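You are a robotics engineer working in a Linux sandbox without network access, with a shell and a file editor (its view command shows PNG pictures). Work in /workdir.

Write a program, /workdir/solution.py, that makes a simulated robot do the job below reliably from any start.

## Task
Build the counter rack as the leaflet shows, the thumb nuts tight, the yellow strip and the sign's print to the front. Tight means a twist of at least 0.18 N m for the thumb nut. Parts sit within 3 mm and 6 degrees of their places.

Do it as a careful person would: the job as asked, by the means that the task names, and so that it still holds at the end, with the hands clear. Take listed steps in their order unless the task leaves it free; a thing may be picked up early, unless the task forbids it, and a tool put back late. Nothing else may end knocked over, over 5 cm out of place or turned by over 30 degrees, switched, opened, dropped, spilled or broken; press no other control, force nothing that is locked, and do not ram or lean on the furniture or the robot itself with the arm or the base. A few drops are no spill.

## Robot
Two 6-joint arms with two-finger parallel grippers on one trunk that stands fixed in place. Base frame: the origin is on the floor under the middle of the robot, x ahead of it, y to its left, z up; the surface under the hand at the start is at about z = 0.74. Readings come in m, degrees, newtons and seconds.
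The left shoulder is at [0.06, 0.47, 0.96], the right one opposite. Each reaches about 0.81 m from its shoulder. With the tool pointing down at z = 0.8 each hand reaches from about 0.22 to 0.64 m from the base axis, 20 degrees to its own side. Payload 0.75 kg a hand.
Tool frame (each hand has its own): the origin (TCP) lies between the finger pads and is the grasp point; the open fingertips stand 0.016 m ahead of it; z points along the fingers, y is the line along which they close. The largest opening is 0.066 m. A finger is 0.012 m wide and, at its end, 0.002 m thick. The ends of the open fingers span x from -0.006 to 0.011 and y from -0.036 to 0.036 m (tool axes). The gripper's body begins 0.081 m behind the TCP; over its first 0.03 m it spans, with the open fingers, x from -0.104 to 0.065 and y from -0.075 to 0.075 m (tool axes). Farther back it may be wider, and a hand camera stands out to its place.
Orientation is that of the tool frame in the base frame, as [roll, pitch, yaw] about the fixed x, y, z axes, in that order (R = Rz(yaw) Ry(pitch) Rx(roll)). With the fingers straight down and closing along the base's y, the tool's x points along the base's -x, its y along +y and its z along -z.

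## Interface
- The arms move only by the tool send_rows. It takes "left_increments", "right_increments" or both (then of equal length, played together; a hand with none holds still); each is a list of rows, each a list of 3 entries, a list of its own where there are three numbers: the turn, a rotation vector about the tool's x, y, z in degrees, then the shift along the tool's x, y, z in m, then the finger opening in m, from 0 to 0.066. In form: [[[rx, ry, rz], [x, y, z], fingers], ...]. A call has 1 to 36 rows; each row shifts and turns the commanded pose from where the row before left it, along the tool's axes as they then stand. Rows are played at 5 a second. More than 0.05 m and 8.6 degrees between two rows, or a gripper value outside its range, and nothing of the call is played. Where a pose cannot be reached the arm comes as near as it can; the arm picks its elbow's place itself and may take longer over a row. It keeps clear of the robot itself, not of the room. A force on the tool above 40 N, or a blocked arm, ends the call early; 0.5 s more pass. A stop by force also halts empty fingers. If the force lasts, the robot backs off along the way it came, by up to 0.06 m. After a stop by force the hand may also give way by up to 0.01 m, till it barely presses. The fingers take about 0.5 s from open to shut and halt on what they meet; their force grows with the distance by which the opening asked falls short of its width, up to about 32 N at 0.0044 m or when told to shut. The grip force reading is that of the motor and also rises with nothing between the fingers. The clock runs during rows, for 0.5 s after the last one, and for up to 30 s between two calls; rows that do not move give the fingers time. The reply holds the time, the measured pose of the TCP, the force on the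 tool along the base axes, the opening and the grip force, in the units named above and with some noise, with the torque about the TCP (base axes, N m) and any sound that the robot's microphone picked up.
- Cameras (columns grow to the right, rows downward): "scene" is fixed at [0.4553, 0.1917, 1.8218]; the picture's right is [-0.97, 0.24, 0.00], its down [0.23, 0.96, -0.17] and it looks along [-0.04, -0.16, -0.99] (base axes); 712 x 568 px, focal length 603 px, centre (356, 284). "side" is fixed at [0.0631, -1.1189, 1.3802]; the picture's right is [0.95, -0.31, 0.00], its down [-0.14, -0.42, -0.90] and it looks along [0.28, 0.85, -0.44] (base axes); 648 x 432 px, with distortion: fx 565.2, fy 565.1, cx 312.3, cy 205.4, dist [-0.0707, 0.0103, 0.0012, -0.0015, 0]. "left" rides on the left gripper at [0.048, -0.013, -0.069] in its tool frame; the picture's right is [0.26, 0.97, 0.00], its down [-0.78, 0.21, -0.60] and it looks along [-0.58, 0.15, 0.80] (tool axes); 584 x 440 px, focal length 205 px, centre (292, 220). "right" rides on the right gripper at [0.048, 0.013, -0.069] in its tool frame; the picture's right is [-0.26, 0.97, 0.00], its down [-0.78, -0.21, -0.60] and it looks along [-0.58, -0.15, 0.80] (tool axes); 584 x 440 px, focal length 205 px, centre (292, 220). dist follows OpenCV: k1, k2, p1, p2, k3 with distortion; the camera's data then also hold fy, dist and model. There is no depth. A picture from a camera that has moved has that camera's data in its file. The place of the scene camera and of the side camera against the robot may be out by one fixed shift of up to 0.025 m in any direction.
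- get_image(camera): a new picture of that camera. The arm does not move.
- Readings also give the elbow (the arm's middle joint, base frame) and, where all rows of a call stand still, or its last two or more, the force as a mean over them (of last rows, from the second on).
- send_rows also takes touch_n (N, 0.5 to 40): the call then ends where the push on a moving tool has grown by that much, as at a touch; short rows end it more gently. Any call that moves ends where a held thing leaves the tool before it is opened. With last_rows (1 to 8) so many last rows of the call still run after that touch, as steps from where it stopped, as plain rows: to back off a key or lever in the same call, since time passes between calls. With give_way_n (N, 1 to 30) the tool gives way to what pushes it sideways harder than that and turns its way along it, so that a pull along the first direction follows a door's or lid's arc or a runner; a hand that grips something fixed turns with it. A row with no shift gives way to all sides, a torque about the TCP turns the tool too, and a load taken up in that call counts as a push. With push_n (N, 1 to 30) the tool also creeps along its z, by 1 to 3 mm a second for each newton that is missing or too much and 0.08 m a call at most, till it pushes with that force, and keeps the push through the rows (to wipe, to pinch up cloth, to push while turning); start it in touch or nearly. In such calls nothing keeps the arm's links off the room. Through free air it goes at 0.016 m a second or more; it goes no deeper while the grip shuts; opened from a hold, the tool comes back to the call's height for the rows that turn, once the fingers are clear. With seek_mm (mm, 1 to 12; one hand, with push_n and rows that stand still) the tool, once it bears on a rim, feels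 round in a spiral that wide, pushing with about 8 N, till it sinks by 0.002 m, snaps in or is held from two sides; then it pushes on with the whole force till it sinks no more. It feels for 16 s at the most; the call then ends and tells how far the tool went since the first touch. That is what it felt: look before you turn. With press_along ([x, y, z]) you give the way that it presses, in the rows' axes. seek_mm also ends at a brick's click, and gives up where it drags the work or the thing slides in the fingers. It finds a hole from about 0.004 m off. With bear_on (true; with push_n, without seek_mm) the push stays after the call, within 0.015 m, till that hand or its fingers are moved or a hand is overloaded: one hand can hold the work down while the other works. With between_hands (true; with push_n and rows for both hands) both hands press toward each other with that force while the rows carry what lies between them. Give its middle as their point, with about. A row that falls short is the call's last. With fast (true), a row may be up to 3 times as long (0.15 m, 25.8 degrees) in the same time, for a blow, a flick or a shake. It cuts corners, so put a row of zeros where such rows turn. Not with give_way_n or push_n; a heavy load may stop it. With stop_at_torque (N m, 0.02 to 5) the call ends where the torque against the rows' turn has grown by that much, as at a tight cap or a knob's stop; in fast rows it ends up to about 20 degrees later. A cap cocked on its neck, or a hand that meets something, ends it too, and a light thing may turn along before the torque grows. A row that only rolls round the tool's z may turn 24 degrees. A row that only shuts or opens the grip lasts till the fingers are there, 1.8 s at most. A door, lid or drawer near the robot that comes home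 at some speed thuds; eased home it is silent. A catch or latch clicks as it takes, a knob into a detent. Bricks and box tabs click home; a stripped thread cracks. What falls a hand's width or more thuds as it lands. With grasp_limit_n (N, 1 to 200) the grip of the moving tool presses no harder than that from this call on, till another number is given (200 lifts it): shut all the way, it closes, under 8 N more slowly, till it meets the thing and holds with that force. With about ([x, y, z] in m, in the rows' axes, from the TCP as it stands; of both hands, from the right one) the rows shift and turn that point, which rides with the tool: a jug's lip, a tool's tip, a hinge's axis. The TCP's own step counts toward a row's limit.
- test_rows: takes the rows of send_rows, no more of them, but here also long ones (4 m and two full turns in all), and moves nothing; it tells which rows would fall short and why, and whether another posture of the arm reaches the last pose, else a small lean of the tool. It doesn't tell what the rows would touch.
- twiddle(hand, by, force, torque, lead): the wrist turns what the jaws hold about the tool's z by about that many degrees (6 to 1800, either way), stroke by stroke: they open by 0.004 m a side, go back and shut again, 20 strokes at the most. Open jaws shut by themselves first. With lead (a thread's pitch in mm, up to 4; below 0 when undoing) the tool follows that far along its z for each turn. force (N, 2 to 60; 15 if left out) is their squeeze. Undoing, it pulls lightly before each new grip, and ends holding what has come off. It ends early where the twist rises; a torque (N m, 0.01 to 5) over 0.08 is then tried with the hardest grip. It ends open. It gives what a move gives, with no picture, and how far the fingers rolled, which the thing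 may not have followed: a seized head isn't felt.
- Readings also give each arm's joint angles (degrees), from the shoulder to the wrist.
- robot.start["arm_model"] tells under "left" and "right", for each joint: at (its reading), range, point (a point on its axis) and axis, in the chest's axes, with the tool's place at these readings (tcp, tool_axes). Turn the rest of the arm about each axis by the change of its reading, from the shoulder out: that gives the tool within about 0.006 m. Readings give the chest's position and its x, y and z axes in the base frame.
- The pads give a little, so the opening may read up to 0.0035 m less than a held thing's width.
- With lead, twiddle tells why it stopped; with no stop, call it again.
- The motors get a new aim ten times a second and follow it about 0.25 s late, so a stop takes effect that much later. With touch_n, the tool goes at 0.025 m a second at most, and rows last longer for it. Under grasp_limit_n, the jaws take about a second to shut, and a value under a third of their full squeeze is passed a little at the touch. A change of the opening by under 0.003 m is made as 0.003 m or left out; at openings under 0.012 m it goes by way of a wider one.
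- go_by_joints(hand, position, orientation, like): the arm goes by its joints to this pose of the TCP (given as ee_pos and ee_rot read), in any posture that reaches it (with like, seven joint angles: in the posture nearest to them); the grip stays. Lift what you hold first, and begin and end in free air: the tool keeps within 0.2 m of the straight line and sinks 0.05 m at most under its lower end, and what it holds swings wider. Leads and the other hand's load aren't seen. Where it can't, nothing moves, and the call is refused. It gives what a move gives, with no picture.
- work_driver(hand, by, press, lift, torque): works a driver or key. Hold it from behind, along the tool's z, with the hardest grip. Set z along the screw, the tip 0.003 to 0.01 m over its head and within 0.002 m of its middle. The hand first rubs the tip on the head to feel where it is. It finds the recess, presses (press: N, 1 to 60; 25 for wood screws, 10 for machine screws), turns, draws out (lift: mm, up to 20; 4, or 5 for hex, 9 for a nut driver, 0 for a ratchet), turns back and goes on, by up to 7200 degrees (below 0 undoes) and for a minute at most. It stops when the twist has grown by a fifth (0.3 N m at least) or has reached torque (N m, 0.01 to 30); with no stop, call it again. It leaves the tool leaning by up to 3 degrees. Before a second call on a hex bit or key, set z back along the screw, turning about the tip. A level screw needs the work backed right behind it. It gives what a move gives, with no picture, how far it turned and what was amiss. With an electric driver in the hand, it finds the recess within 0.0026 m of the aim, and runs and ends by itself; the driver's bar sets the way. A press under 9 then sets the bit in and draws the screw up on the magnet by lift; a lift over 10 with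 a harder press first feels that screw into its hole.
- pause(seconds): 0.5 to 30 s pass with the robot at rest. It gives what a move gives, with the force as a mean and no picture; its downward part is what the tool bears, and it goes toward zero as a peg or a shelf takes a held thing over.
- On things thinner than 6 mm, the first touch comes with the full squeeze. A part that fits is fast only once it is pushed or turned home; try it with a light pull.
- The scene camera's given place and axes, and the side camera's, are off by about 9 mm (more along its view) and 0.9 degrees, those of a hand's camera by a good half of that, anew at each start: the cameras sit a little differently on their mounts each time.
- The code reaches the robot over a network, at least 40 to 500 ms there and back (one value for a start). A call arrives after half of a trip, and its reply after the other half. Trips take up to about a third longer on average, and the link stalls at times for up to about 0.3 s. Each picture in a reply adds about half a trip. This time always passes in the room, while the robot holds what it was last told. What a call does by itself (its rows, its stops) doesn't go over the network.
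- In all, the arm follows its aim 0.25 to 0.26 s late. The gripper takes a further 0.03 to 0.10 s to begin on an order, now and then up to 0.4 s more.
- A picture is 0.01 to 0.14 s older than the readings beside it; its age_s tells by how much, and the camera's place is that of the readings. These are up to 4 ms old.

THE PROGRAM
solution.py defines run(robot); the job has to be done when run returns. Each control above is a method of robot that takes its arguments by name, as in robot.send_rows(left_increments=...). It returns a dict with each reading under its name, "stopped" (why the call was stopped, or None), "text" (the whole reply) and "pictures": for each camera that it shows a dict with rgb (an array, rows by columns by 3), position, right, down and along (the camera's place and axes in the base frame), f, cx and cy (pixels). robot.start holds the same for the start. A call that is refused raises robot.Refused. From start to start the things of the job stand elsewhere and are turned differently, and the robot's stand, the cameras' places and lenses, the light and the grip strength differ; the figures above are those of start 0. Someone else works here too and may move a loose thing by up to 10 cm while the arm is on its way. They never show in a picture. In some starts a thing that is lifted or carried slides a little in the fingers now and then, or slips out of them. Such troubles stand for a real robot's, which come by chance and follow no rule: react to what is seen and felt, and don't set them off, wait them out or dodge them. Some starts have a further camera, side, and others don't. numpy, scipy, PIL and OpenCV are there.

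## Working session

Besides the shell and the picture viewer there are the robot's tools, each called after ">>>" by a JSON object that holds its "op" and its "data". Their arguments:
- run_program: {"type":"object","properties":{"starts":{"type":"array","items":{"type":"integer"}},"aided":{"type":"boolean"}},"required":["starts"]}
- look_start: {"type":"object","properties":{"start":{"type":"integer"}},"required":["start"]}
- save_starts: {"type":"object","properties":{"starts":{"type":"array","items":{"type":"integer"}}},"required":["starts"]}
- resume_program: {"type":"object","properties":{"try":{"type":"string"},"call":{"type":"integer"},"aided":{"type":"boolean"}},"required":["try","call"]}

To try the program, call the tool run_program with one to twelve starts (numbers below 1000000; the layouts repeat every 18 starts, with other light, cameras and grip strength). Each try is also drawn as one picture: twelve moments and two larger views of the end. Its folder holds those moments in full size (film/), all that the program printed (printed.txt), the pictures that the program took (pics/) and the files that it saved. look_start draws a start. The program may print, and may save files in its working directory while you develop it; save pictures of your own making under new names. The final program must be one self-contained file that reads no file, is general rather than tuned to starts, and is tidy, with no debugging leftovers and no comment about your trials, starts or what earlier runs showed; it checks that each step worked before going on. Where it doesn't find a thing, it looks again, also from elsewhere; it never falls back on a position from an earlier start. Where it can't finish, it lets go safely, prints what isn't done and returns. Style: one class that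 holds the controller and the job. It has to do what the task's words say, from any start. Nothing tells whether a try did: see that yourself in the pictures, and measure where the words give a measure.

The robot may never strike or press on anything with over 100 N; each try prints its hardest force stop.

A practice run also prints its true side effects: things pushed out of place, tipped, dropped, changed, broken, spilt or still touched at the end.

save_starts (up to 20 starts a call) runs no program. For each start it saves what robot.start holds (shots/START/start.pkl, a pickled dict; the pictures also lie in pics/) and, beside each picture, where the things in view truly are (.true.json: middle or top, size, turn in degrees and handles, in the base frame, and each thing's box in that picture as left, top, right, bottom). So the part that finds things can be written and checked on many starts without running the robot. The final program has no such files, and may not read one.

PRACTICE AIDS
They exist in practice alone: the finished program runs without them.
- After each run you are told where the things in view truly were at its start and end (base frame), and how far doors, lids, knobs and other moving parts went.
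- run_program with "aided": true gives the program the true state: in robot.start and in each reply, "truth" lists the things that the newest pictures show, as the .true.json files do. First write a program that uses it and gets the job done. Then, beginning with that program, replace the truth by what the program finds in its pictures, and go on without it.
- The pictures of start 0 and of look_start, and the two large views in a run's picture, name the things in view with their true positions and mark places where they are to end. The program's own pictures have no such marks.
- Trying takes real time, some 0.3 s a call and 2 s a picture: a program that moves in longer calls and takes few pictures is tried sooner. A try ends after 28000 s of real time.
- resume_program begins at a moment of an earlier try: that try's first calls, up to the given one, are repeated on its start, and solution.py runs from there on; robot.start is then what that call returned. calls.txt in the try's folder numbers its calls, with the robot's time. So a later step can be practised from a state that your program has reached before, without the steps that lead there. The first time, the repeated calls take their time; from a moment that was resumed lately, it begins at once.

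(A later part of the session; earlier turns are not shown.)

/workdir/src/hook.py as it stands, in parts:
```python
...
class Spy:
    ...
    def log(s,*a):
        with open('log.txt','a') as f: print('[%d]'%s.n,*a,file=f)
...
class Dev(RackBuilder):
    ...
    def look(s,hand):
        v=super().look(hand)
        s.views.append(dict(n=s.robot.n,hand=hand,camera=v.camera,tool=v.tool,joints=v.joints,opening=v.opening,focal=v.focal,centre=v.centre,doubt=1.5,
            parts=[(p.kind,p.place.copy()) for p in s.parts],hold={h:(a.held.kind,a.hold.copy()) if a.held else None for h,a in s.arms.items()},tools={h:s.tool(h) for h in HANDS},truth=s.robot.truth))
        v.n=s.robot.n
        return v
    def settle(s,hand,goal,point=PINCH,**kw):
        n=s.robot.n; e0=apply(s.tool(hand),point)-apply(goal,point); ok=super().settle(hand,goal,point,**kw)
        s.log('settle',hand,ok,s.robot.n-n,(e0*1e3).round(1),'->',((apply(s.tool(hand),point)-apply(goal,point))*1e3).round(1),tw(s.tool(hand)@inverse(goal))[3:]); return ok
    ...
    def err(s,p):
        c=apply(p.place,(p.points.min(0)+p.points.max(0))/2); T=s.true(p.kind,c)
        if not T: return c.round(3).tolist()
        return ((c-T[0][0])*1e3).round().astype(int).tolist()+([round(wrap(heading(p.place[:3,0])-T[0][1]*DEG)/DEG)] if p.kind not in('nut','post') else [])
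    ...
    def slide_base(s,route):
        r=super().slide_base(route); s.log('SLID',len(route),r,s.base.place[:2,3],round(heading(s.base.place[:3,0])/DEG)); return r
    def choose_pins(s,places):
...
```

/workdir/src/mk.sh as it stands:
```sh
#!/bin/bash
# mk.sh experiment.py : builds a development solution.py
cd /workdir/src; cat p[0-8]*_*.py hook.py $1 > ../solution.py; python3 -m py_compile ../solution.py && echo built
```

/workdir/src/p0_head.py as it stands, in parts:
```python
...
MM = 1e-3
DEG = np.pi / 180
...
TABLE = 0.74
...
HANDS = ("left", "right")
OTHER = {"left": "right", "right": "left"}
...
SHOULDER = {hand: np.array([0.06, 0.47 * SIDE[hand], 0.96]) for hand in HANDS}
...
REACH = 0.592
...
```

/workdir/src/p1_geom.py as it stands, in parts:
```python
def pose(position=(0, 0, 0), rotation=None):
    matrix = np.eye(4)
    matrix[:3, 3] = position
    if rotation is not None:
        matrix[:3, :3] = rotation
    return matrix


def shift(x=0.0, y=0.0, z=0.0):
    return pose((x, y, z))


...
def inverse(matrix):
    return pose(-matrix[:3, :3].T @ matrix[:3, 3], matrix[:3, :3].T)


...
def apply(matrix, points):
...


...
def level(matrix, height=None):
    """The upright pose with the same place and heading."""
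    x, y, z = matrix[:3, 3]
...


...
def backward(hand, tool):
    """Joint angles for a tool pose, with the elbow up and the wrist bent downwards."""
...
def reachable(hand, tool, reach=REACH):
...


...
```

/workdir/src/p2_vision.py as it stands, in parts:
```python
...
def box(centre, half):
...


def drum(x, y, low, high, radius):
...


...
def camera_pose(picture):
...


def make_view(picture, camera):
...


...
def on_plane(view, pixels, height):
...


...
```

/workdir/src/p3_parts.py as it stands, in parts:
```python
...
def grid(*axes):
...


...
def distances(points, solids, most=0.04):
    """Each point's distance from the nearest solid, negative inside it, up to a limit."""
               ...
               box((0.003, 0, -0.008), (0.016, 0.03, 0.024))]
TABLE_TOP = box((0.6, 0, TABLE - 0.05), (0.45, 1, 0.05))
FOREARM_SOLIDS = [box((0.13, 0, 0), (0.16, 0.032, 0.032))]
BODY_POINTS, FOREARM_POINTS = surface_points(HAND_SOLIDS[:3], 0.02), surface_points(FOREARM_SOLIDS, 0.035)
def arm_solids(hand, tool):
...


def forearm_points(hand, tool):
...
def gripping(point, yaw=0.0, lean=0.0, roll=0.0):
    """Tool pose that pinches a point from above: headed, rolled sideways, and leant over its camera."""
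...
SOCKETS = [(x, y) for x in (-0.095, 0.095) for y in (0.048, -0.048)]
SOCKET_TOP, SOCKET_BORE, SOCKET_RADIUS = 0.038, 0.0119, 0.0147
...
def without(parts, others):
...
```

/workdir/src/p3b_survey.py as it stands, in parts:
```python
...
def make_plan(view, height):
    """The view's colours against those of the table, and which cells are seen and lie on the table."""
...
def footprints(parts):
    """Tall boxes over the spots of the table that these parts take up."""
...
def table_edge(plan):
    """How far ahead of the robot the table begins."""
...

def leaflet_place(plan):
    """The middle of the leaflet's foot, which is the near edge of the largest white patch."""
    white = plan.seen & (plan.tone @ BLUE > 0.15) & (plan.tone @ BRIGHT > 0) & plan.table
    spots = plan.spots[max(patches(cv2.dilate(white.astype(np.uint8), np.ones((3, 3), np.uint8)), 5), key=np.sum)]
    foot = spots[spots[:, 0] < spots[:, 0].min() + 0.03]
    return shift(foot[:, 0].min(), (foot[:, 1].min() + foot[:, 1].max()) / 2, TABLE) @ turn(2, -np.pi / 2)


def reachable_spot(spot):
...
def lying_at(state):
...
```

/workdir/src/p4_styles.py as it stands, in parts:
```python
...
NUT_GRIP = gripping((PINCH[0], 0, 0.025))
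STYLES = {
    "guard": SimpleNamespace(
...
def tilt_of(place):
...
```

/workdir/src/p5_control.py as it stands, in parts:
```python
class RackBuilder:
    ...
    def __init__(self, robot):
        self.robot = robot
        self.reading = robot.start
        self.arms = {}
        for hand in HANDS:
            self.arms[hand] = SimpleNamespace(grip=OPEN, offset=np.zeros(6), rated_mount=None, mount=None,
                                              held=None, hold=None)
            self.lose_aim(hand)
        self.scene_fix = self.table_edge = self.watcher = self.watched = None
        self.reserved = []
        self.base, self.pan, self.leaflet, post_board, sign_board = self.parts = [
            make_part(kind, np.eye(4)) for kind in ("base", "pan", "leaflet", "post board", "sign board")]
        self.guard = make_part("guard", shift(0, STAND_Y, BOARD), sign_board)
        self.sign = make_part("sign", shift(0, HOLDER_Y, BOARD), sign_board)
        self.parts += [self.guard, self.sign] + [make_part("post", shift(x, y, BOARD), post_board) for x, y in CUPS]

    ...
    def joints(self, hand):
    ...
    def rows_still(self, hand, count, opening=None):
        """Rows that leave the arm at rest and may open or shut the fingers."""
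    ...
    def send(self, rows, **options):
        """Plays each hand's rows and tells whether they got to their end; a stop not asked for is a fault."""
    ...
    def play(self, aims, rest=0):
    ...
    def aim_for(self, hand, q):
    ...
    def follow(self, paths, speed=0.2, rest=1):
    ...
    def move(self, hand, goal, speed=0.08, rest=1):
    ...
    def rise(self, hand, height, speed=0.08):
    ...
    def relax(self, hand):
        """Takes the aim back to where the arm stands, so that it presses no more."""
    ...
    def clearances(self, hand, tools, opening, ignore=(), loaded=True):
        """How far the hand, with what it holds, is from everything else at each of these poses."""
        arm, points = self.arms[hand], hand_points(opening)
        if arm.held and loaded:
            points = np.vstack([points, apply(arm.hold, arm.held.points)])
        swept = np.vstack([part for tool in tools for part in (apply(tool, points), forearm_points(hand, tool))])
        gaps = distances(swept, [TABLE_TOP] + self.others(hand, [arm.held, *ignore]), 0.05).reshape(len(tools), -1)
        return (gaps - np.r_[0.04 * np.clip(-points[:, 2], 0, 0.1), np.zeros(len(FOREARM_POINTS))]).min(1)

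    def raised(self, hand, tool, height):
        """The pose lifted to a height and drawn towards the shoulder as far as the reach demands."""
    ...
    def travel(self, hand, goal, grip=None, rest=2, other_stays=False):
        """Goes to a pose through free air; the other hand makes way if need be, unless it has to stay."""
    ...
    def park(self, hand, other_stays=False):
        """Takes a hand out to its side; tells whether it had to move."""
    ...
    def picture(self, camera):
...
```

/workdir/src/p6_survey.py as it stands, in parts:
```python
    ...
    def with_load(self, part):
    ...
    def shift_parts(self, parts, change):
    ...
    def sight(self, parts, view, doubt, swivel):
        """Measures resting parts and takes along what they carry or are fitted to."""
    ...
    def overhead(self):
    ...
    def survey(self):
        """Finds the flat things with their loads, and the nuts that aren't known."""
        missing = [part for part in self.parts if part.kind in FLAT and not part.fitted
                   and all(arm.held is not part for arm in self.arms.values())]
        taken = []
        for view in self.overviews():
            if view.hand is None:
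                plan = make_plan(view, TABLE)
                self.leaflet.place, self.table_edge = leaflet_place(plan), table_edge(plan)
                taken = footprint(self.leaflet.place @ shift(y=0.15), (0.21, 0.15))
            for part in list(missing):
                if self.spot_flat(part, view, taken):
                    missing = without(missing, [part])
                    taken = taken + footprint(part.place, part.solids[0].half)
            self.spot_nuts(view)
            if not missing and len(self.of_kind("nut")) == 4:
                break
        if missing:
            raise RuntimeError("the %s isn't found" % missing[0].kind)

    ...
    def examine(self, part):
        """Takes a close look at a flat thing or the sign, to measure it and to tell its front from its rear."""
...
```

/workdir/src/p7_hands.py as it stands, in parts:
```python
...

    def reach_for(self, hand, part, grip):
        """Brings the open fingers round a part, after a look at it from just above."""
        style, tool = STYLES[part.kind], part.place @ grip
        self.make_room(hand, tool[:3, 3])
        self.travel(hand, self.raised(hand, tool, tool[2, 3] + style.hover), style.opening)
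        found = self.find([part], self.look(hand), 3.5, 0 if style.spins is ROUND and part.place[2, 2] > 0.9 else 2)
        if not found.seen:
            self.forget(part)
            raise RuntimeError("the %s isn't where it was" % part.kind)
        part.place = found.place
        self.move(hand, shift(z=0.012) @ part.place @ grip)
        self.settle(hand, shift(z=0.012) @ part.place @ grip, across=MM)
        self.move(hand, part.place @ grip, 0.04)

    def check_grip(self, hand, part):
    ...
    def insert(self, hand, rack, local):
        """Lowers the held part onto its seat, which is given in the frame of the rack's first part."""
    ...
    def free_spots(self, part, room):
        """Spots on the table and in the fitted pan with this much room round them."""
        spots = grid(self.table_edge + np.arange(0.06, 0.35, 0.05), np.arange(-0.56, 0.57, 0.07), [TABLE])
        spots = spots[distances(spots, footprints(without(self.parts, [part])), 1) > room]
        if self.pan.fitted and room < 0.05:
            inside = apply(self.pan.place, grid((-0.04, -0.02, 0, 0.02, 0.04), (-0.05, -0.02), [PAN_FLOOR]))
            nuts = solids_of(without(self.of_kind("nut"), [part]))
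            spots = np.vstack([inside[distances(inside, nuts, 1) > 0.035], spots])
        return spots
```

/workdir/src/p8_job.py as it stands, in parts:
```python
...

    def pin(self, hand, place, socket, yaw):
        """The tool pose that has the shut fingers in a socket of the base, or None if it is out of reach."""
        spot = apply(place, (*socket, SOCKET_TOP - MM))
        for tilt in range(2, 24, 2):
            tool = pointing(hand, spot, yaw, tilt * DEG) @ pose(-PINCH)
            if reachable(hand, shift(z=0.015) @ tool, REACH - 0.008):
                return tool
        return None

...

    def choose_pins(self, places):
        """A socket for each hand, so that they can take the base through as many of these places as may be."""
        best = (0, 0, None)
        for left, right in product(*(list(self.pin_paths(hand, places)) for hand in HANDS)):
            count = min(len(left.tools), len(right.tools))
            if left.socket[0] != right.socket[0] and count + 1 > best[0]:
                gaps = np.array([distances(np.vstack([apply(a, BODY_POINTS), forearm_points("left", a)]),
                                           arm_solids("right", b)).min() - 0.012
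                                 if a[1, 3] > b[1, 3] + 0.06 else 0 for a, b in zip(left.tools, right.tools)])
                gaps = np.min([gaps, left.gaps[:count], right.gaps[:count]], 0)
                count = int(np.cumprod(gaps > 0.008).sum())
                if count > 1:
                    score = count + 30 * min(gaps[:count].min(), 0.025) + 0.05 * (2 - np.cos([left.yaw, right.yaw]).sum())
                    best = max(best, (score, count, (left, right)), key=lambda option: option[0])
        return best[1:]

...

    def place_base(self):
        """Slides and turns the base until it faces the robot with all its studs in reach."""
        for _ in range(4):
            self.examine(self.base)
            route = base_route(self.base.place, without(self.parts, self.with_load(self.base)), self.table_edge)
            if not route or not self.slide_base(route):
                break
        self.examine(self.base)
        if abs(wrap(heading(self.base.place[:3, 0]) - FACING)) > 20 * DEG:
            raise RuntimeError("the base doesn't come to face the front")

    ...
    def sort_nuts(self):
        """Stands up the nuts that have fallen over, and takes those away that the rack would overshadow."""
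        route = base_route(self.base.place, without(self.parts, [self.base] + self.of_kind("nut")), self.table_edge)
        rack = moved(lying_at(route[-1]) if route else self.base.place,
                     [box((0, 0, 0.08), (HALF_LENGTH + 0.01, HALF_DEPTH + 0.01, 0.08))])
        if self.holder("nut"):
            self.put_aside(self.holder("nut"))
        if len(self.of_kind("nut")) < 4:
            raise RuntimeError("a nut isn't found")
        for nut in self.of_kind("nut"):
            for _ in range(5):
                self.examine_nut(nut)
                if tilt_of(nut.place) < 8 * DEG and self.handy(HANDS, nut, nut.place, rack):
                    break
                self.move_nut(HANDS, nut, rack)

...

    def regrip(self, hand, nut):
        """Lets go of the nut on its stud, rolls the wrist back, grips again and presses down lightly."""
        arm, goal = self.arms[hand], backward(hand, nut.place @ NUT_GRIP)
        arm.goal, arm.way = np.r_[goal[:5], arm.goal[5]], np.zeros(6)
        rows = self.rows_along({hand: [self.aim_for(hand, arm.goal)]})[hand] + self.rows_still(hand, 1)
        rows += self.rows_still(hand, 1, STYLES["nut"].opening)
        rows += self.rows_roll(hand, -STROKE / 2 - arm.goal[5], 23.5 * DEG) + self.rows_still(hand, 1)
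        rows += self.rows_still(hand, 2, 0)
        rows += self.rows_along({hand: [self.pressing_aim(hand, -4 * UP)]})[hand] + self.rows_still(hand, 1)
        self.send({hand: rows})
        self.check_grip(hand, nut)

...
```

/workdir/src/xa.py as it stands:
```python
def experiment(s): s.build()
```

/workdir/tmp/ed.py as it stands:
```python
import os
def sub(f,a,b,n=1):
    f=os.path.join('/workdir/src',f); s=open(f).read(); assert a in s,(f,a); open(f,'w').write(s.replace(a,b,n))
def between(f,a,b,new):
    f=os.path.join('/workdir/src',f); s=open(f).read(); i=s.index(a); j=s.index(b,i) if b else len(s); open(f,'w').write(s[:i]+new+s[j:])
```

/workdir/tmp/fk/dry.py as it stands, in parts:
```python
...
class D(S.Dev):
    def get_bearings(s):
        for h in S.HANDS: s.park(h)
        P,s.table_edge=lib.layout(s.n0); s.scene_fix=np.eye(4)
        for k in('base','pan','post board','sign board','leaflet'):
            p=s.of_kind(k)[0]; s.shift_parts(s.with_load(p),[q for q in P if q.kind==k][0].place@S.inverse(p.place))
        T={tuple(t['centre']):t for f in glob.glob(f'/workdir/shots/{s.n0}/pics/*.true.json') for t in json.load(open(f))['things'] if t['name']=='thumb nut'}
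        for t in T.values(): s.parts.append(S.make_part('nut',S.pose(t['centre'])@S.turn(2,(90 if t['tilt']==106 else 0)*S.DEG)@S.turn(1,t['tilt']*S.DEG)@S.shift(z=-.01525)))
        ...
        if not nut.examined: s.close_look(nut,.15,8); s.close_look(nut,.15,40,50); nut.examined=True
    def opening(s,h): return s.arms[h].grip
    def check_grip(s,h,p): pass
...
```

```bash
cd /workdir/tmp; python3 - <<'E'
import sys; sys.path.insert(0,'/workdir/src')
from lib import *
p=pickle.load(open('/workdir/shots/0/start.pkl','rb'))['pictures']['scene']; v=make_view(p,camera_pose(p))
print(on_plane(v,[700,168],.83),on_plane(v,[418,150],.82),on_plane(v,[540,520],.82),on_plane(v,[640,565],.82))
E
cat > e.py <<'E'
from ed import *
sub('p3_parts.py','''TABLE_TOP = box((0.6, 0, TABLE - 0.05), (0.45, 1, 0.05))
''','''# The table top, and the robot's own deck with its mast and the feet of its arms.
SURROUNDINGS = ([box((0.6, 0, TABLE - 0.05), (0.45, 1, 0.05)), box((-0.1, 0, 0.735), (0.27, 0.66, 0.1)),
                 drum(-0.08, 0, 0.8, 1.5, 0.05)] + [drum(x, y, 0.8, 0.96, 0.08) for x, y, _ in SHOULDER.values()])
''')
sub('p5_control.py','[TABLE_TOP] + self.others','SURROUNDINGS + self.others')
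between('p8_job.py','    def pin(self','    def place_base','''    def socket_grips(self, hand, places):
        """The best grips on each socket of the base, with the tool's poses as far as it can follow the places."""
        for socket in SOCKETS:
            options = []
            for yaw, lean in grid(np.arange(0, 360, 30) * DEG, np.array([0, 12, -12, 24, -24]) * DEG):
                grip = gripping((*socket, SOCKET_GRIP), yaw, lean)
                tools = list(takewhile(lambda tool: reachable(hand, shift(z=0.025) @ tool, REACH - 0.005),
                                       (place @ grip for place in places)))
                if len(tools) > 1 and self.clearances(hand, tools[:1], SOCKET_OPENING, [OTHER[hand]]) > 3 * MM:
                    gaps = self.clearances(hand, tools, SOCKET_OPENING, [self.base, OTHER[hand]])
                    rolls = np.abs(np.diff([backward(hand, tool)[5] for tool in tools[:1] + tools]))
                    count = int(np.cumprod((gaps > 0.006) & (rolls < 1)).sum())
                    merit = 30 * min(gaps[:max(count, 1)].min(), 0.02) - abs(lean)
                    options.append(SimpleNamespace(socket=socket, grip=grip, tools=tools[:count], merit=merit))
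            yield from sorted(options, key=lambda option: -len(option.tools) - option.merit)[:6]

    def choose_sockets(self, places):
        """A grip on a socket for each hand, so that they can take the base through as many places as may be."""
        best = (1, 0, ())
        for left, right in product(*(list(self.socket_grips(hand, places)) for hand in HANDS)):
            if left.socket[0] != right.socket[0] and min(len(left.tools), len(right.tools)) >= best[0]:
                apart = [a[1, 3] > b[1, 3] + 0.05 and distances(
                    np.vstack([apply(a, BODY_POINTS), forearm_points("left", a)]), arm_solids("right", b)).min() > 0.02
                    for a, b in zip(left.tools, right.tools)]
                best = max(best, (int(np.cumprod(apart).sum()), left.merit + right.merit, (left, right)),
                           key=lambda option: option[:2])
        return best[0], best[2]

    def slide_base(self, route):
        """Slides the base by two of its sockets, as far along a route as one grip allows; tells whether it could."""
        places = [level(self.base.place, TABLE)] + [lying_at(state) for state in route]
        count, grips = self.choose_sockets(places)
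        if count < 2:
            return False
        paths = {}
        for hand, choice in zip(HANDS, grips):
            self.travel(hand, self.raised(hand, choice.tools[0], choice.tools[0][2, 3] + 0.06), SOCKET_OPENING,
                        other_stays=bool(paths))
            if not self.sight([self.base], self.look(hand), 7, 3).seen:
                raise RuntimeError("the base isn't where it was")
            error = pose((self.base.place @ choice.grip - choice.tools[0])[:3, 3])
            self.close_in(hand, error @ choice.tools[0], 0.022)
            paths[hand] = [backward(hand, error @ tool) for tool in choice.tools[:count]]
        self.send({hand: self.rows_still(hand, 2, 0) for hand in HANDS})
        if min(map(self.opening, HANDS)) < SOCKET_RADIUS:
            raise RuntimeError("the fingers don't hold the base")
        self.follow(paths, 0.05, rest=2)
        for _ in range(2):
            for hand, arm in self.arms.items():
                arm.bias = arm.bias + 0.8 * (arm.goal - self.joints(hand))
            self.play({hand: [self.aim_for(hand, arm.goal)] for hand, arm in self.arms.items()}, rest=2)
        self.shift_parts(self.with_load(self.base), places[count - 1] @ inverse(self.base.place))
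        self.base.examined = False
        for hand in HANDS:
            self.arms[hand].bias = np.zeros(6)
            self.relax(hand)
        self.send({hand: self.rows_still(hand, 2, SOCKET_OPENING) for hand in HANDS})
        for hand in HANDS[::-1]:
            self.rise(hand, 0.05)
            self.park(hand, other_stays=True)
        return True

''')
sub('p8_job.py','''        for _ in range(4):
            self.examine(self.base)''','''        for _ in range(5):
            self.examine(self.base)''')
sub('p7_hands.py','''        self.move(hand, shift(z=0.012) @ part.place @ grip)
        self.settle(hand, shift(z=0.012) @ part.place @ grip, across=MM)
        self.move(hand, part.place @ grip, 0.04)
''','''        self.close_in(hand, part.place @ grip, 0.012)
''')
sub('p7_hands.py','''    def reach_for(''','''    def close_in(self, hand, tool, height):
        """Settles at a height above a pose and comes straight down to it."""
        self.move(hand, shift(z=height) @ tool)
        self.settle(hand, shift(z=height) @ tool, across=MM)
        self.move(hand, tool, 0.04)

    def reach_for(''')
sub('p4_styles.py','''STYLES = {''','''SOCKET_GRIP, SOCKET_OPENING = 0.029, 0.044
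STYLES = {''')
between('hook.py','    def choose_pins','    def regrip','''    def choose_sockets(s,places):
        c,P=super().choose_sockets(places); s.log('PINS',c,len(places),[(p.socket,round(180-tilt_of(p.tools[0])/DEG),round(p.merit,2)) for p in P]); return c,P
''')
sub('hook.py',"s.log('SLID',len(route),r,","s.picture('scene'); s.log('SLID',s.err(s.base),len(route),r,")
# table spots
sub('p3b_survey.py','''def leaflet_place''','''def table_spots(plan):
    """Spots in a coarse grid that lie well within the table."""
    inner = cv2.erode(plan.table.astype(np.uint8), np.ones((29, 29), np.uint8), borderValue=0) > 0
    spots = plan.spots[::12, ::16][inner[::12, ::16]]
    return np.array([spot for spot in spots if reachable_spot(spot)])


def leaflet_place''')
sub('p6_survey.py','''                self.leaflet.place, self.table_edge = leaflet_place(plan), table_edge(plan)
''','''                self.leaflet.place, self.table_edge = leaflet_place(plan), table_edge(plan)
                self.table_spots = table_spots(plan)
''')
sub('p5_control.py','self.scene_fix = self.table_edge =','self.scene_fix = self.table_edge = self.table_spots =')
sub('p7_hands.py','''        spots = grid(self.table_edge + np.arange(0.06, 0.35, 0.05), np.arange(-0.56, 0.57, 0.07), [TABLE])
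        spots = spots[distances(spots, footprints(without(self.parts, [part])), 1) > room]''','''        spots = self.table_spots[distances(self.table_spots, footprints(without(self.parts, [part])), 1) > room]''')
sub('../tmp/fk/dry.py',"s.scene_fix=np.eye(4)\n","s.scene_fix=np.eye(4); s.table_spots=S.table_spots(S.make_plan(s.overhead(),.74))\n")
sub('../tmp/fk/dry.py',"def opening(s,h): return s.arms[h].grip","def opening(s,h): return s.arms[h].grip or .02")
E
python3 e.py && ../src/mk.sh xa.py && bash fk/all.sh; grep -h PINS fk/{0,2,8,10,14}/log.txt
```

```text
[-0.2104 -0.0291  0.83  ] [ 0.2517 -0.18    0.82  ] [0.2215 0.4615 0.82  ] [0.0892 0.5625 0.82  ]
built

 layout 0	The rack is built.	calls 507 t 1081 cpu 26	
 layout 1	The rack is built.	calls 452 t 957 cpu 17	
 layout 2	The rack is built.	calls 475 t 1022 cpu 21	
 layout 3	The rack is built.	calls 452 t 965 cpu 15	
 layout 4	The rack is built.	calls 456 t 988 cpu 21	
 layout 5	The rack is built.	calls 452 t 963 cpu 18	
 layout 6	The rack is built.	calls 454 t 970 cpu 18	
 layout 7	The rack is built.	calls 453 t 965 cpu 16	
 layout 8	The rack is built.	calls 475 t 1027 cpu 17	
 layout 9	The rack is built.	calls 456 t 991 cpu 17	
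 layout 10	The rack is built.	calls 452 t 962 cpu 16	
 layout 11	The rack is built.	calls 489 t 1034 cpu 33	
 layout 12	The rack is built.	calls 453 t 963 cpu 16	
 layout 13	The rack is built.	calls 470 t 994 cpu 16	
 layout 14	The rack is built.	calls 451 t 979 cpu 17	
 layout 15	The rack is built.	calls 452 t 955 cpu 17	
 layout 16	The rack is built.	calls 452 t 959 cpu 16	
 layout 17	The rack is built.	calls 452 t 966 cpu 18
[95] PINS 6 6 [((-0.095, 0.048), 0, np.float64(0.6)), ((0.095, -0.048), 0, np.float64(0.6))]
[42] PINS 25 41 [((0.095, -0.048), 0, np.float64(0.6)), ((-0.095, 0.048), 24, np.float64(0.17))]
[64] PINS 18 18 [((-0.095, -0.048), 0, np.float64(0.6)), ((0.095, 0.048), 0, np.float64(0.6))]
[41] PINS 20 37 [((0.095, -0.048), 0, np.float64(0.6)), ((-0.095, 0.048), 24, np.float64(0.17))]
[63] PINS 19 19 [((-0.095, -0.048), 12, np.float64(0.39)), ((0.095, 0.048), 0, np.float64(0.6))]
[41] PINS 14 14 [((-0.095, -0.048), 0, np.float64(0.6)), ((0.095, -0.048), 24, np.float64(0.17))]
[41] PINS 14 14 [((-0.095, 0.048), 0, np.float64(0.6)), ((0.095, -0.048), 24, np.float64(0.13))]
```

```bash
cd /workdir/tmp; python3 - <<'E'
from ed import *
between('p3_parts.py','# The table top, and','FOREARM_SOLIDS' if False else 'FOREARM_SOLIDS','''# The table top, and the robot's own deck with the feet of its arms.
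SURROUNDINGS = ([box((0.6, 0, TABLE - 0.05), (0.45, 1, 0.05)), box((-0.1, 0, 0.735), (0.27, 0.66, 0.1))]
                + [drum(x, y, 0.8, 0.96, 0.08) for x, y, _ in SHOULDER.values()])
''')
E
../src/mk.sh xa.py; cd fk; python3 dry.py 4 | tail -2
```

```text
built
The rack is built.
calls 456 t 989 cpu 21
```

>>> {"op": "run_program", "data": {"starts": [4,2,10,14], "aided": true}}

```text
start 4: the program ran to its end; ended at 564 s after 280 calls; force stops 0; side effects: cr post4 is still touched; picture: runs/024_start4/film.png
truly, at the start (base frame, m): rack base middle [0.355, 0.11, 0.759], turned -88.0 degrees; top pan middle [0.331, 0.383, 0.751], turned -93.0 degrees; rack post middle [0.433, -0.121, 0.819], turned -90.0 degrees; rack post middle [0.433, -0.177, 0.819], turned -90.0 degrees; rack post middle [0.433, -0.233, 0.819], turned -90.0 degrees; rack post middle [0.433, -0.289, 0.819], turned -90.0 degrees; wire guard middle [0.488, 0.434, 0.779], turned -100.0 degrees; price sign middle [0.54, 0.425, 0.787], turned -100.0 degrees; thumb nut middle [0.357, -0.111, 0.765], turned 81.0 degrees; thumb nut middle [0.365, -0.184, 0.765], turned 111.0 degrees; thumb nut middle [0.348, -0.233, 0.765], turned 90.0 degrees; thumb nut middle [0.348, -0.289, 0.765], turned 90.0 degrees; post board middle [0.388, -0.205, 0.752], turned -90.0 degrees; sign board middle [0.513, 0.43, 0.757], turned -100.0 degrees; counter rack leaflet middle [0.698, 0.08, 0.873], turned -90.0 degrees
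truly, at the end (base frame, m): rack base middle [0.33, 0.08, 0.759], turned -90.0 degrees; top pan middle [0.331, 0.383, 0.751], turned -93.0 degrees; rack post middle [0.377, 0.175, 0.825], turned 61.0 degrees; rack post middle [0.281, 0.174, 0.825], turned 64.0 degrees; rack post middle [0.378, -0.015, 0.825], turned -106.0 degrees; rack post middle [0.302, -0.681, 0.996], turned -117.0 degrees; wire guard middle [0.261, 0.079, 0.785], turned -90.0 degrees; price sign middle [0.54, 0.425, 0.787], turned -101.0 degrees; thumb nut middle [0.586, -0.315, 0.755], turned -69.0 degrees; thumb nut middle [0.365, -0.184, 0.765], turned 111.0 degrees; thumb nut middle [0.348, -0.233, 0.765], turned 90.0 degrees; thumb nut middle [0.348, -0.289, 0.765], turned 90.0 degrees; sign board middle [0.513, 0.43, 0.757], turned -101.0 degrees
post 4: the rack isn't where it was
post 4: the rack isn't where it was
post 4: the rack isn't where it was
post 4: the rack isn't where it was
 * np.eye(len(state))) / 4))
                    ~~~~~~~~~~~~~~~~~~^^^^^^^^^^^^^^^^^^^^^^^^^^^^^^^^^^^^^^^^^^^^^^^^^^^^^^^^
    r = gufunc(a, signature=signature)
    raise LinAlgError("Matrix is not positive definite")
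numpy.linalg.LinAlgError: Matrix is not positive definite

real 922 cpu 74 calls 280

start 2: the program ran to its end; ended at 449 s after 165 calls; force stops 0; side effects: none; picture: runs/024_start2/film.png
truly, at the start (base frame, m): rack base middle [0.468, 0.025, 0.759], turned 90.0 degrees; top pan middle [0.458, 0.314, 0.751], turned -104.0 degrees; rack post middle [0.582, -0.176, 0.819], turned -90.0 degrees; rack post middle [0.582, -0.232, 0.819], turned -90.0 degrees; rack post middle [0.582, -0.287, 0.819], turned -90.0 degrees; rack post middle [0.581, -0.343, 0.819], turned -90.0 degrees; wire guard middle [0.619, 0.36, 0.779], turned -94.0 degrees; price sign middle [0.672, 0.356, 0.787], turned -94.0 degrees; thumb nut middle [0.515, -0.172, 0.765], turned 161.0 degrees; thumb nut middle [0.497, -0.231, 0.765], turned 90.0 degrees; thumb nut middle [0.504, -0.28, 0.765], turned -108.0 degrees; thumb nut middle [0.503, -0.358, 0.765], turned -37.0 degrees
truly, at the end (base frame, m): rack base middle [0.38, 0.037, 0.758], turned -153.0 degrees; top pan middle [0.458, 0.314, 0.751], turned -104.0 degrees; rack post middle [0.582, -0.175, 0.819], turned -90.0 degrees; rack post middle [0.582, -0.231, 0.819], turned -90.0 degrees; rack post middle [0.582, -0.287, 0.819], turned -90.0 degrees; rack post middle [0.581, -0.343, 0.819], turned -90.0 degrees; wire guard middle [0.619, 0.36, 0.779], turned -94.0 degrees; price sign middle [0.672, 0.356, 0.787], turned -94.0 degrees; thumb nut middle [0.396, -0.249, 0.755], turned 12.0 degrees; thumb nut middle [0.497, -0.231, 0.765], turned 90.0 degrees; thumb nut middle [0.504, -0.28, 0.765], turned -108.0 degrees; thumb nut middle [0.503, -0.358, 0.765], turned -37.0 degrees
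the base: stopped in row 9 (right hand): the held thing left the tool; the commanded pose is now the measured one
the base: the base isn't found
the base: the base isn't found
the base: the base isn't found
the base: the base isn't found
Not done: the base, the guard, post 1, post 2, post 3, post 4, the top pan, nut 1, nut 2, nut 3, nut 4, the sign
real 677 cpu 96 calls 165

start 10: the program ran to its end; ended at 342 s after 157 calls; force stops 0; side effects: none; picture: runs/024_start10/film.png
truly, at the start (base frame, m): rack base middle [0.538, 0.08, 0.759], turned -90.0 degrees; top pan middle [0.454, 0.426, 0.751], turned -85.0 degrees; rack post middle [0.583, -0.121, 0.819], turned -90.0 degrees; rack post middle [0.583, -0.177, 0.819], turned -90.0 degrees; rack post middle [0.583, -0.233, 0.819], turned -90.0 degrees; rack post middle [0.583, -0.289, 0.819], turned -90.0 degrees; wire guard middle [0.605, 0.385, 0.779], turned -91.0 degrees; price sign middle [0.658, 0.384, 0.787], turned -91.0 degrees; thumb nut middle [0.509, -0.125, 0.765], turned -80.0 degrees; thumb nut middle [0.498, -0.177, 0.765], turned 90.0 degrees; thumb nut middle [0.498, -0.233, 0.765], turned 90.0 degrees; thumb nut middle [0.498, -0.289, 0.765], turned 90.0 degrees
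truly, at the end (base frame, m): rack base middle [0.609, 0.079, 0.759], turned -79.0 degrees; top pan middle [0.454, 0.426, 0.751], turned -85.0 degrees; rack post middle [0.583, -0.121, 0.819], turned -90.0 degrees; rack post middle [0.583, -0.177, 0.819], turned -90.0 degrees; rack post middle [0.583, -0.233, 0.819], turned -90.0 degrees; rack post middle [0.583, -0.289, 0.819], turned -90.0 degrees; wire guard middle [0.543, 0.066, 0.785], turned -79.0 degrees; price sign middle [0.661, 0.384, 0.787], turned -91.0 degrees; thumb nut middle [0.423, -0.389, 0.755], turned 130.0 degrees; thumb nut middle [0.498, -0.177, 0.765], turned 90.0 degrees; thumb nut middle [0.498, -0.233, 0.765], turned 90.0 degrees; thumb nut middle [0.498, -0.289, 0.765], turned 90.0 degrees
the base: the base isn't where it was
post 1: there is no grip for the post
post 1: there is no grip for the post
post 1: there is no grip for the post
post 1: there is no grip for the post
post 1: there is no grip for the post
Not done: post 1, post 2, post 3, post 4, the top pan, nut 1, nut 2, nut 3, nut 4, the sign
real 523 cpu 55 calls 157

start 14: the program ran to its end; ended at 646 s after 293 calls; force stops 0; side effects: cr pan is still touched; picture: runs/024_start14/film.png
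truly, at the start (base frame, m): rack base middle [0.488, 0.13, 0.759], turned -90.0 degrees; top pan middle [0.421, 0.465, 0.751], turned -87.0 degrees; rack post middle [0.533, -0.071, 0.819], turned -90.0 degrees; rack post middle [0.533, -0.127, 0.819], turned -90.0 degrees; rack post middle [0.533, -0.183, 0.819], turned -90.0 degrees; rack post middle [0.533, -0.239, 0.819], turned -90.0 degrees; wire guard middle [0.554, 0.407, 0.779], turned -93.0 degrees; price sign middle [0.607, 0.404, 0.787], turned -93.0 degrees; thumb nut middle [0.45, -0.048, 0.765], turned 50.0 degrees; thumb nut middle [0.448, -0.127, 0.765], turned 90.0 degrees; thumb nut middle [0.448, -0.183, 0.765], turned 90.0 degrees; thumb nut middle [0.448, -0.239, 0.765], turned 90.0 degrees; sign board middle [0.579, 0.406, 0.757], turned -93.0 degrees
truly, at the end (base frame, m): rack base middle [0.352, 0.098, 0.759], turned -89.0 degrees; top pan middle [0.292, 0.762, 1.031], turned 0.0 degrees; rack post middle [0.398, 0.194, 0.825], turned 136.0 degrees; rack post middle [0.302, 0.192, 0.825], turned 32.0 degrees; rack post middle [0.403, 0.004, 0.825], turned -74.0 degrees; rack post middle [0.306, 0.002, 0.825], turned 1.0 degrees; wire guard middle [0.285, 0.096, 0.785], turned -89.0 degrees; price sign middle [0.607, 0.404, 0.787], turned -93.0 degrees; thumb nut middle [0.346, -0.185, 0.755], turned -69.0 degrees; thumb nut middle [0.448, -0.127, 0.765], turned 90.0 degrees; thumb nut middle [0.448, -0.183, 0.765], turned 90.0 degrees; thumb nut middle [0.448, -0.239, 0.765], turned 90.0 degrees
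the top pan: the rack isn't where it was
the top pan: the rack isn't where it was
the top pan: the rack isn't where it was
the top pan: the rack isn't where it was
 * np.eye(len(state))) / 4))
                    ~~~~~~~~~~~~~~~~~~^^^^^^^^^^^^^^^^^^^^^^^^^^^^^^^^^^^^^^^^^^^^^^^^^^^^^^^^
    r = gufunc(a, signature=signature)
    raise LinAlgError("Matrix is not positive definite")
numpy.linalg.LinAlgError: Matrix is not positive definite

real 1012 cpu 79 calls 293
```

```bash
cd /workdir/runs; sed -n '/===== the base/,$p' 024_start14/log.txt | grep -vE "^\[[0-9]+\]   fit|CHECKP" | cut -c1-170 | head -70; sed -n '/===== the top/,$p' 024_start14/log.txt | grep -E "fit" | cut -c1-150 | head -12
```

```text
[61] ===== the base t 147.8 cpu 25
[63] PINS 14 14 [((-0.095, 0.048), 0, np.float64(0.6)), ((0.095, -0.048), 24, np.float64(0.13))]
[66] settle left True 0 [ 0.2  0.4 -0.4] -> [ 0.2  0.4 -0.4] [-0.   0.1  0.3]
[73] settle right True 3 [-2.2 -0.4 -3.2] -> [-0.3  0.4 -0.4] [ 0.1 -0.1  0.1]
[86] SLID [2, -2, 0, -1] 13 True [0.354 0.096] -90
[88] ===== the guard t 214.2 cpu 29
[90] PICK guard left cost 0.1 lean 1 0 [-8. 40. 78.  1. 62. 84.] [-59.  29.  97.   0.  54.  29.] to [0.285  0.0946 0.7555]
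[93] settle left True 0 [ 0.3 -0.4  0.6] -> [ 0.3 -0.4  0.6] [ 0.2 -0.2 -0.1]
[97]   held [-0.4  0.5 -0.7  0.3  0.5 -0.8] open 0.0048 [([0.555, 0.407, 0.819], -93.0, 1, [0.79, 0.848])]
[99] WATCHER True [-0.2134 -0.1506  0.1641] 55
[105] settle left True 2 [-1.1  2.4 -2.4] -> [ 0.3 -0.1  0.6] [-0.1 -0.1 -0. ]
[107] miss guard [ 0.  -0.8 25.2 -0.6 -0.5  0.2] TRUE (array([ -0.2, -69. ,  70. ]), 'tilt', 1, 'yaw', 0, [0.78, 0.84])
[111] miss guard [-0.3  0.4 -0.4  0.1  0.6  0.6] TRUE (array([  0.8, -68. ,  45. ]), 'tilt', 0, 'yaw', 0, [0.756, 0.814])
[115] miss guard [-0.3  0.4 -0.  -0.1  0.8  0.7] TRUE (array([  0.8, -67. ,  45. ]), 'tilt', 0, 'yaw', 0, [0.756, 0.814])
[115] ===== post 1 t 264.2 cpu 35
[118] PICK post left cost 3.3 lean 45 45 [-50.  58.  47.   7.  30.  -9.] [-30.  52.  57. -23. 110. 149.] to [0.3991 0.1917 0.7562]
[125] settle left True 3 [-0.2  0.2 -2.9] -> [-0.3 -0.2  0. ] [ 0.1 -0.1 -0.1]
[129]   held [-1.8 -0.  -0.2 -0.2  0.8 -0.1] open 0.0188 [([0.532, -0.07, 0.848], -90.0, 0, [0.779, 0.918])]
[132] WATCHER True [-0.1763 -0.0857  0.1505] 48
[137] settle left True 1 [ 0.9 -1.5 -1.2] -> [0.3 0.7 0.2] [ 0.3 -0.1  0.1]
[139] miss post [-0.3  0.6 27.1  0.6 -0.2  0.1] TRUE (array([-95.2,  47.7, 111. ]), 'tilt', 1, 'yaw', -134, [0.782, 0.921])
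[143] miss post [-0.7  0.2  0.7  0.7 -0.3  0.1] TRUE (array([-95.2,  46.7,  85. ]), 'tilt', 1, 'yaw', -135, [0.756, 0.894])
[147] miss post [-0.2  0.4  0.5 -0.8  2.4 -0. ] TRUE (array([-95.2,  47.7,  85. ]), 'tilt', 0, 'yaw', -135, [0.756, 0.894])
[147] ===== post 2 t 339.2 cpu 41
[147] PICK post right cost 3.0 lean 40 40 [ 49.  56.  48. -40.  83. 102.] [ 69.  55.  47.   8.  38. -12.] to [0.3023 0.1892 0.7559]
[153] settle right True 2 [-1.2 -0.8 -3.6] -> [ 0.2 -0.1  1.7] [ 0.2 -0.2 -0. ]
[157]   held [ 0.3  0.1 -0.8  0.2  1.3 -0.2] open 0.0188 [([0.532, -0.126, 0.856], -90.0, 1, [0.787, 0.925])]
[159] WATCHER True [-0.0032  0.1486  0.1309] 56
[167] settle right True 4 [ 0.2 -2.2 -0.8] -> [-0.1 -0.6  0.8] [-0.3  0.   0. ]
[169] miss post [-1.  -0.6 26.6  0.5 -0.6 -0.2] TRUE (array([-94.9, -48.4, 110. ]), 'tilt', 1, 'yaw', 121, [0.78, 0.919])
[171] settle right True 1 [0.4 1.1 3.5] -> [-0.4 -0.5 -0.6] [-0.  -0.   0.1]
[173] miss post [ 1.  -0.1 27.5 -0.1 -0.1  0.3] TRUE (array([-92.8, -47.4, 111. ]), 'tilt', 0, 'yaw', 121, [0.782, 0.92])
[177] miss post [-0.4 -0.5  0.5 -0.6  0.5  0.3] TRUE (array([-93.8, -47.4,  85. ]), 'tilt', 1, 'yaw', 121, [0.756, 0.894])
[181] miss post [-0.3 -0.9  0.5 -0.9  1.2  0.4] TRUE (array([-94.9, -48.4,  85. ]), 'tilt', 0, 'yaw', 121, [0.756, 0.894])
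[181] ===== post 3 t 404.8 cpu 46
[181] PICK post right cost 0.4 lean 5 5 [ 30.  42.  63.   2.  71. -30.] [54. 51. 46.  1. 78. -7.] to [0.4048 0.0029 0.7553]
[185] settle right True 1 [-1.  -0.1 -3.4] -> [-0.3 -0.7 -1.8] [ 0.1 -0.   0. ]
[189]   held [ 0.3 -0.3 -0.7  0.2 -0.2  0. ] open 0.0188 [([0.532, -0.183, 0.853], -90.0, 1, [0.784, 0.922])]
[191] WATCHER True [-0.1838  0.1318  0.1661] 48
[195] settle right True 0 [-0.6  0.2 -0.7] -> [-0.6  0.2 -0.7] [ 0.  -0.  -0.1]
[197] miss post [-0.  -1.5 25.2  0.1 -0.2 -0. ] TRUE (array([ 94.8,  47.4, 110. ]), 'tilt', 0, 'yaw', 16, [0.781, 0.919])
[200] settle right True 2 [ 0.5 -0.   3.7] -> [0.3 0.3 1. ] [0.3 0.1 0.1]
[202] miss post [-0.9 -0.1 27.9 -0.1  0.3  0.1] TRUE (array([ 94.9,  48.4, 113. ]), 'tilt', 1, 'yaw', 16, [0.784, 0.922])
[206] miss post [-0.6 -0.3 -0.8 -0.2 -0.4 -0. ] TRUE (array([94.9, 49.4, 85. ]), 'tilt', 0, 'yaw', 15, [0.756, 0.894])
[210] miss post [-0.8  0.   0.2  0.8 -0.4  0.1] TRUE (array([94.9, 49.4, 85. ]), 'tilt', 0, 'yaw', 15, [0.756, 0.894])
[210] ===== post 4 t 453.0 cpu 51
[210] PICK post right cost 0.1 lean 0 1 [ 26.  39.  67.  -0.  73. -19.] [ 62.  41.  64.   1.  75. -59.] to [0.3051 0.0017 0.7559]
[215] settle right True 2 [-0.9  0.7 -1.8] -> [-0.7 -0.1  0.9] [ 0.1 -0.   0.2]
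[219]   held [-0.5 -0.4 -1.2  0.2 -0.3  0.1] open 0.0188 [([0.533, -0.237, 0.853], -90.0, 1, [0.784, 0.923])]
[221] WATCHER True [-0.102   0.2295  0.2372] 40
[226] settle right True 1 [-0.8 -1.   0.5] -> [0.1 0.2 0.2] [0.3 0.  0.1]
[228] miss post [ 0.1 -0.3 26.7  0.8 -0.4  0.2] TRUE (array([ 96.2, -48.7, 113. ]), 'tilt', 1, 'yaw', 90, [0.784, 0.923])
[232] miss post [ 0.2  0.8 -2.3  1.  -1.1  0.1] TRUE (array([ 95.2, -48.7,  85. ]), 'tilt', 1, 'yaw', 90, [0.756, 0.894])
[236] miss post [ 0.5  0.3 -1.8  0.1  0.9  0.1] TRUE (array([ 95.2, -47.7,  85. ]), 'tilt', 0, 'yaw', 90, [0.756, 0.894])
[236] ===== the top pan t 495.7 cpu 55
[238] PICK pan left cost 0.5 lean 0 1 [ -3.  18. 135.   0.  27.  84.] [-60.  21.  93.  -1.  67.  29.] to [0.3528 0.0973 0.8803]
[241] settle left True 0 [ 0.4 -0.2  0.5] -> [ 0.4 -0.2  0.5] [ 0.  -0.3  0. ]
[245]   held [-1.7 -0.1  2.5  0.7 -0.5 -0.2] open 0.0028 [([0.419, 0.465, 0.796], -87.0, 2, [0.781, 0.811])]
[247] WATCHER True [ 0.0726 -0.1945  0.114 ] 56
[250] FAULT the rack isn't where it was ['fit_pan', 'mount', 'insert', 'measure', 'watch']
[257] SURVEY edge 0.28 leaflet [0.7   0.124] [('base', [0, -3, 0, 0]), ('pan', [6, -5, 0, 0]), ('post board', [0.488, -0.159, 0.752]), ('sign board', [0.58, 0.402, 0.757]
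[259] WATCHER True [ 0.0713 -0.1937  0.113 ] 56
[262] FAULT the rack isn't where it was ['fit_pan', 'mount', 'insert', 'measure', 'watch']
[269] SURVEY edge 0.28 leaflet [0.7   0.124] [('base', [0, -2, 0, 0]), ('pan', [9, -4, 0, 0]), ('post board', [0.488, -0.158, 0.752]), ('sign board', [0.579, 0.402, 0.757
[271] WATCHER True [ 0.073  -0.1926  0.114 ] 56
[274] FAULT the rack isn't where it was ['fit_pan', 'mount', 'insert', 'measure', 'watch']
[281] SURVEY edge 0.28 leaflet [0.7   0.124] [('base', [0, -2, 0, 0]), ('pan', [9, -5, -1, 0]), ('post board', [0.488, -0.158, 0.752]), ('sign board', [0.579, 0.402, 0.75
[283] WATCHER True [ 0.072  -0.1928  0.1125] 56
[286] FAULT the rack isn't where it was ['fit_pan', 'mount', 'insert', 'measure', 'watch']
[293] SURVEY edge 0.28 leaflet [0.7   0.124] [('base', [0, -1, 0, 1]), ('pan', [8, -5, -1, 0]), ('post board', [0.488, -0.158, 0.752]), ('sign board', [0.579, 0.402, 0.75
[238]   fit left pan 398 0.8 strain 0.3 [ 0.  -0.6  0.4 -0.   0.1  0.1] sd [0.2 0.1 0.1]
[238]   fit left pan 335 0.69 strain 0.4 [ 0.   0.5  0.5 -0.1 -0.1  0.1] sd [0.2 0.1 0.1]
[240]   fit left pan 156 0.62 strain 1.0 [ 1.8 -0.2 -1.3 -0.1  0.2 -0. ] sd [0.3 0.1 0.2]
[245]   fit left pan 52 0.63 strain 0.8 [ 1.9 -0.3 -1.8 -0.5 -0.4  0.2] sd [1.9 0.2 0.5]
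[247]   fit right base+ 209 0.47 strain 3.1 [ 0.7  8.1 -1.8  1.1 -0.1 -0.8] sd [1.1 0.3 1.2]
[249]   fit left pan 67 0.77 strain 0.8 [ 0.7  0.5 -0.5 -0.2  0.3  0.3] sd [1.5 0.2 0.4]
[249]   fit left base+ 34 0.89 strain 0.8 [0.8 3.1 0.4 0.1 0.1 0.3] sd [2.3 1.6 2.1]
[250]   fit right base+ 48 0.35 strain 1.1 [ 0.7  0.8  0.6  0.  -0.3 -0. ] sd [1.5 0.7 1.4]
[250] FAULT the rack isn't where it was ['fit_pan', 'mount', 'insert', 'measure', 'watch']
[259]   fit right base+ 235 0.52 strain 2.0 [-2.3  5.  -1.6  0.5  0.3 -0.6] sd [0.8 0.3 0.9]
[261]   fit left pan 68 0.79 strain 1.2 [ 1.8  0.3 -0.8  0.4 -0.   0. ] sd [1.5 0.2 0.4]
[261]   fit left base+ 44 0.88 strain 0.7 [-1.8 -0.3 -0.1  0.   0.1  0.6] sd [1.  0.8 2.1]
```

```bash
cd /workdir/runs; ls 024_start14/v24[79]* 024_start14/v250*; sed -n '/===== post 4/,$p' 024_start4/log.txt | cut -c1-150 | head -16; ls 024_start4/v2[2-4]*; cat ../tools_m.py
```

```text
024_start14/v247_base+.jpg
024_start14/v249_base+.jpg
024_start14/v249_pan.jpg
024_start14/v250_base+.jpg
[221] ===== post 4 t 442.9 cpu 60
[221] PICK post right cost 0.1 lean 0 0 [ 26.  19. 103.  -0.  58.  -3.] [65. 35. 73. -0. 71.  5.] to [ 0.2764 -0.016   0.7566]
[223]   fit right post 87 0.95 strain 1.5 [-4.  -0.5 -0.9 -0.1  0.   0. ] sd [0.3 0.4 0.8]
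[224] settle right True 0 [ 0.  -0.  -0.4] -> [ 0.  -0.  -0.4] [ 0.2 -0.3 -0.2]
[228]   fit right post 68 0.91 strain 0.9 [-1.   0.6  1.2  0.2  0.3 -0. ] sd [0.4 0.2 0.5]
[228]   held [-0.5 -0.1 -1.6  0.2  0.  -0.2] open 0.0191 [([0.433, -0.288, 0.849], -90.0, 0, [0.78, 0.919])]
[230]   fit left base 120 0.52 strain 3.2 [ 4.9  8.1  5.6  0.6 -0.7  0.1] sd [0.2 1.7 1. ]
[230] WATCHER True [-0.1776  0.1182  0.1395] 56
[232]   fit right post 63 0.84 strain 0.4 [-0.3 -0.1  0.3 -0.   0.2 -0. ] sd [0.3 0.1 0.7]
[232]   fit right base 181 0.93 strain 0.7 [ 0.4 -0.3 -1.2 -0.2 -0.  -0. ] sd [0.5 0.2 0.7]
[233]   fit left base 128 0.55 strain 0.6 [ 0.2 -0.3 -0.3  0.1 -0.1 -0. ] sd [0.2 1.4 0.8]
[233]   fit left post 51 0.82 strain 1.1 [-0.3  0.2  0.7  0.  -0.2  0.2] sd [0.3 0.7 0.6]
[236] settle right True 2 [-0.9  1.  -1.5] -> [0.  0.6 0.8] [ 0.2  0.1 -0.2]
[237]   fit right post 64 0.85 strain 0.7 [ 0.4 -0.  -0.1  0.   0.2  0. ] sd [0.3 0.1 0.7]
[237]   fit right base 169 0.91 strain 0.6 [-0.1  0.5  0.3  0.1  0.2  0. ] sd [0.5 0.2 0.6]
[238]   fit left base 74 0.39 strain 0.6 [-0.2 -0.7  0.4  0.  -0.1 -0.2] sd [0.3 1.7 0.9]
024_start4/v221_base.jpg
024_start4/v221_post.jpg
024_start4/v223_post.jpg
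024_start4/v228_post.jpg
024_start4/v230_base.jpg
024_start4/v232_base.jpg
024_start4/v232_post.jpg
024_start4/v233_base.jpg
024_start4/v233_post.jpg
024_start4/v237_base.jpg
024_start4/v237_post.jpg
024_start4/v238_base.jpg
024_start4/v248_base.jpg
import cv2, numpy as np, sys
# montage: out cols scale files...
out=sys.argv[1]; cols=int(sys.argv[2]); sc=float(sys.argv[3]); ims=[]
for f in sys.argv[4:]:
    box=None
    if '@' in f: f,b=f.split('@'); box=[int(x) for x in b.split(',')]
    im=cv2.imread(f)
    if box: im=im[box[1]:box[3],box[0]:box[2]]
    im=cv2.resize(im,None,fx=sc,fy=sc,interpolation=cv2.INTER_CUBIC if sc>1 else cv2.INTER_AREA)
    cv2.putText(im,f.split('/')[-1][:-4],(4,14),0,0.5,(0,255,255),1)
    ims.append(im)
h=max(i.shape[0] for i in ims); w=max(i.shape[1] for i in ims)
ims=[cv2.copyMakeBorder(i,0,h-i.shape[0],0,w-i.shape[1],0) for i in ims]
while len(ims)%cols: ims.append(np.zeros_like(ims[0]))
cv2.imwrite(out,np.vstack([np.hstack(ims[i:i+cols]) for i in range(0,len(ims),cols)]))
```

```bash
cd /workdir/runs; python3 ../tools_m.py ../tmp/a.png 2 0.8 024_start14/v247_base+.jpg@100,0,1068,640 024_start14/v250_base+.jpg@100,0,1068,640 024_start4/v230_base.jpg@100,0,1068,640 024_start4/v238_base.jpg@100,0,1068,640
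```

```text
(no output)
```

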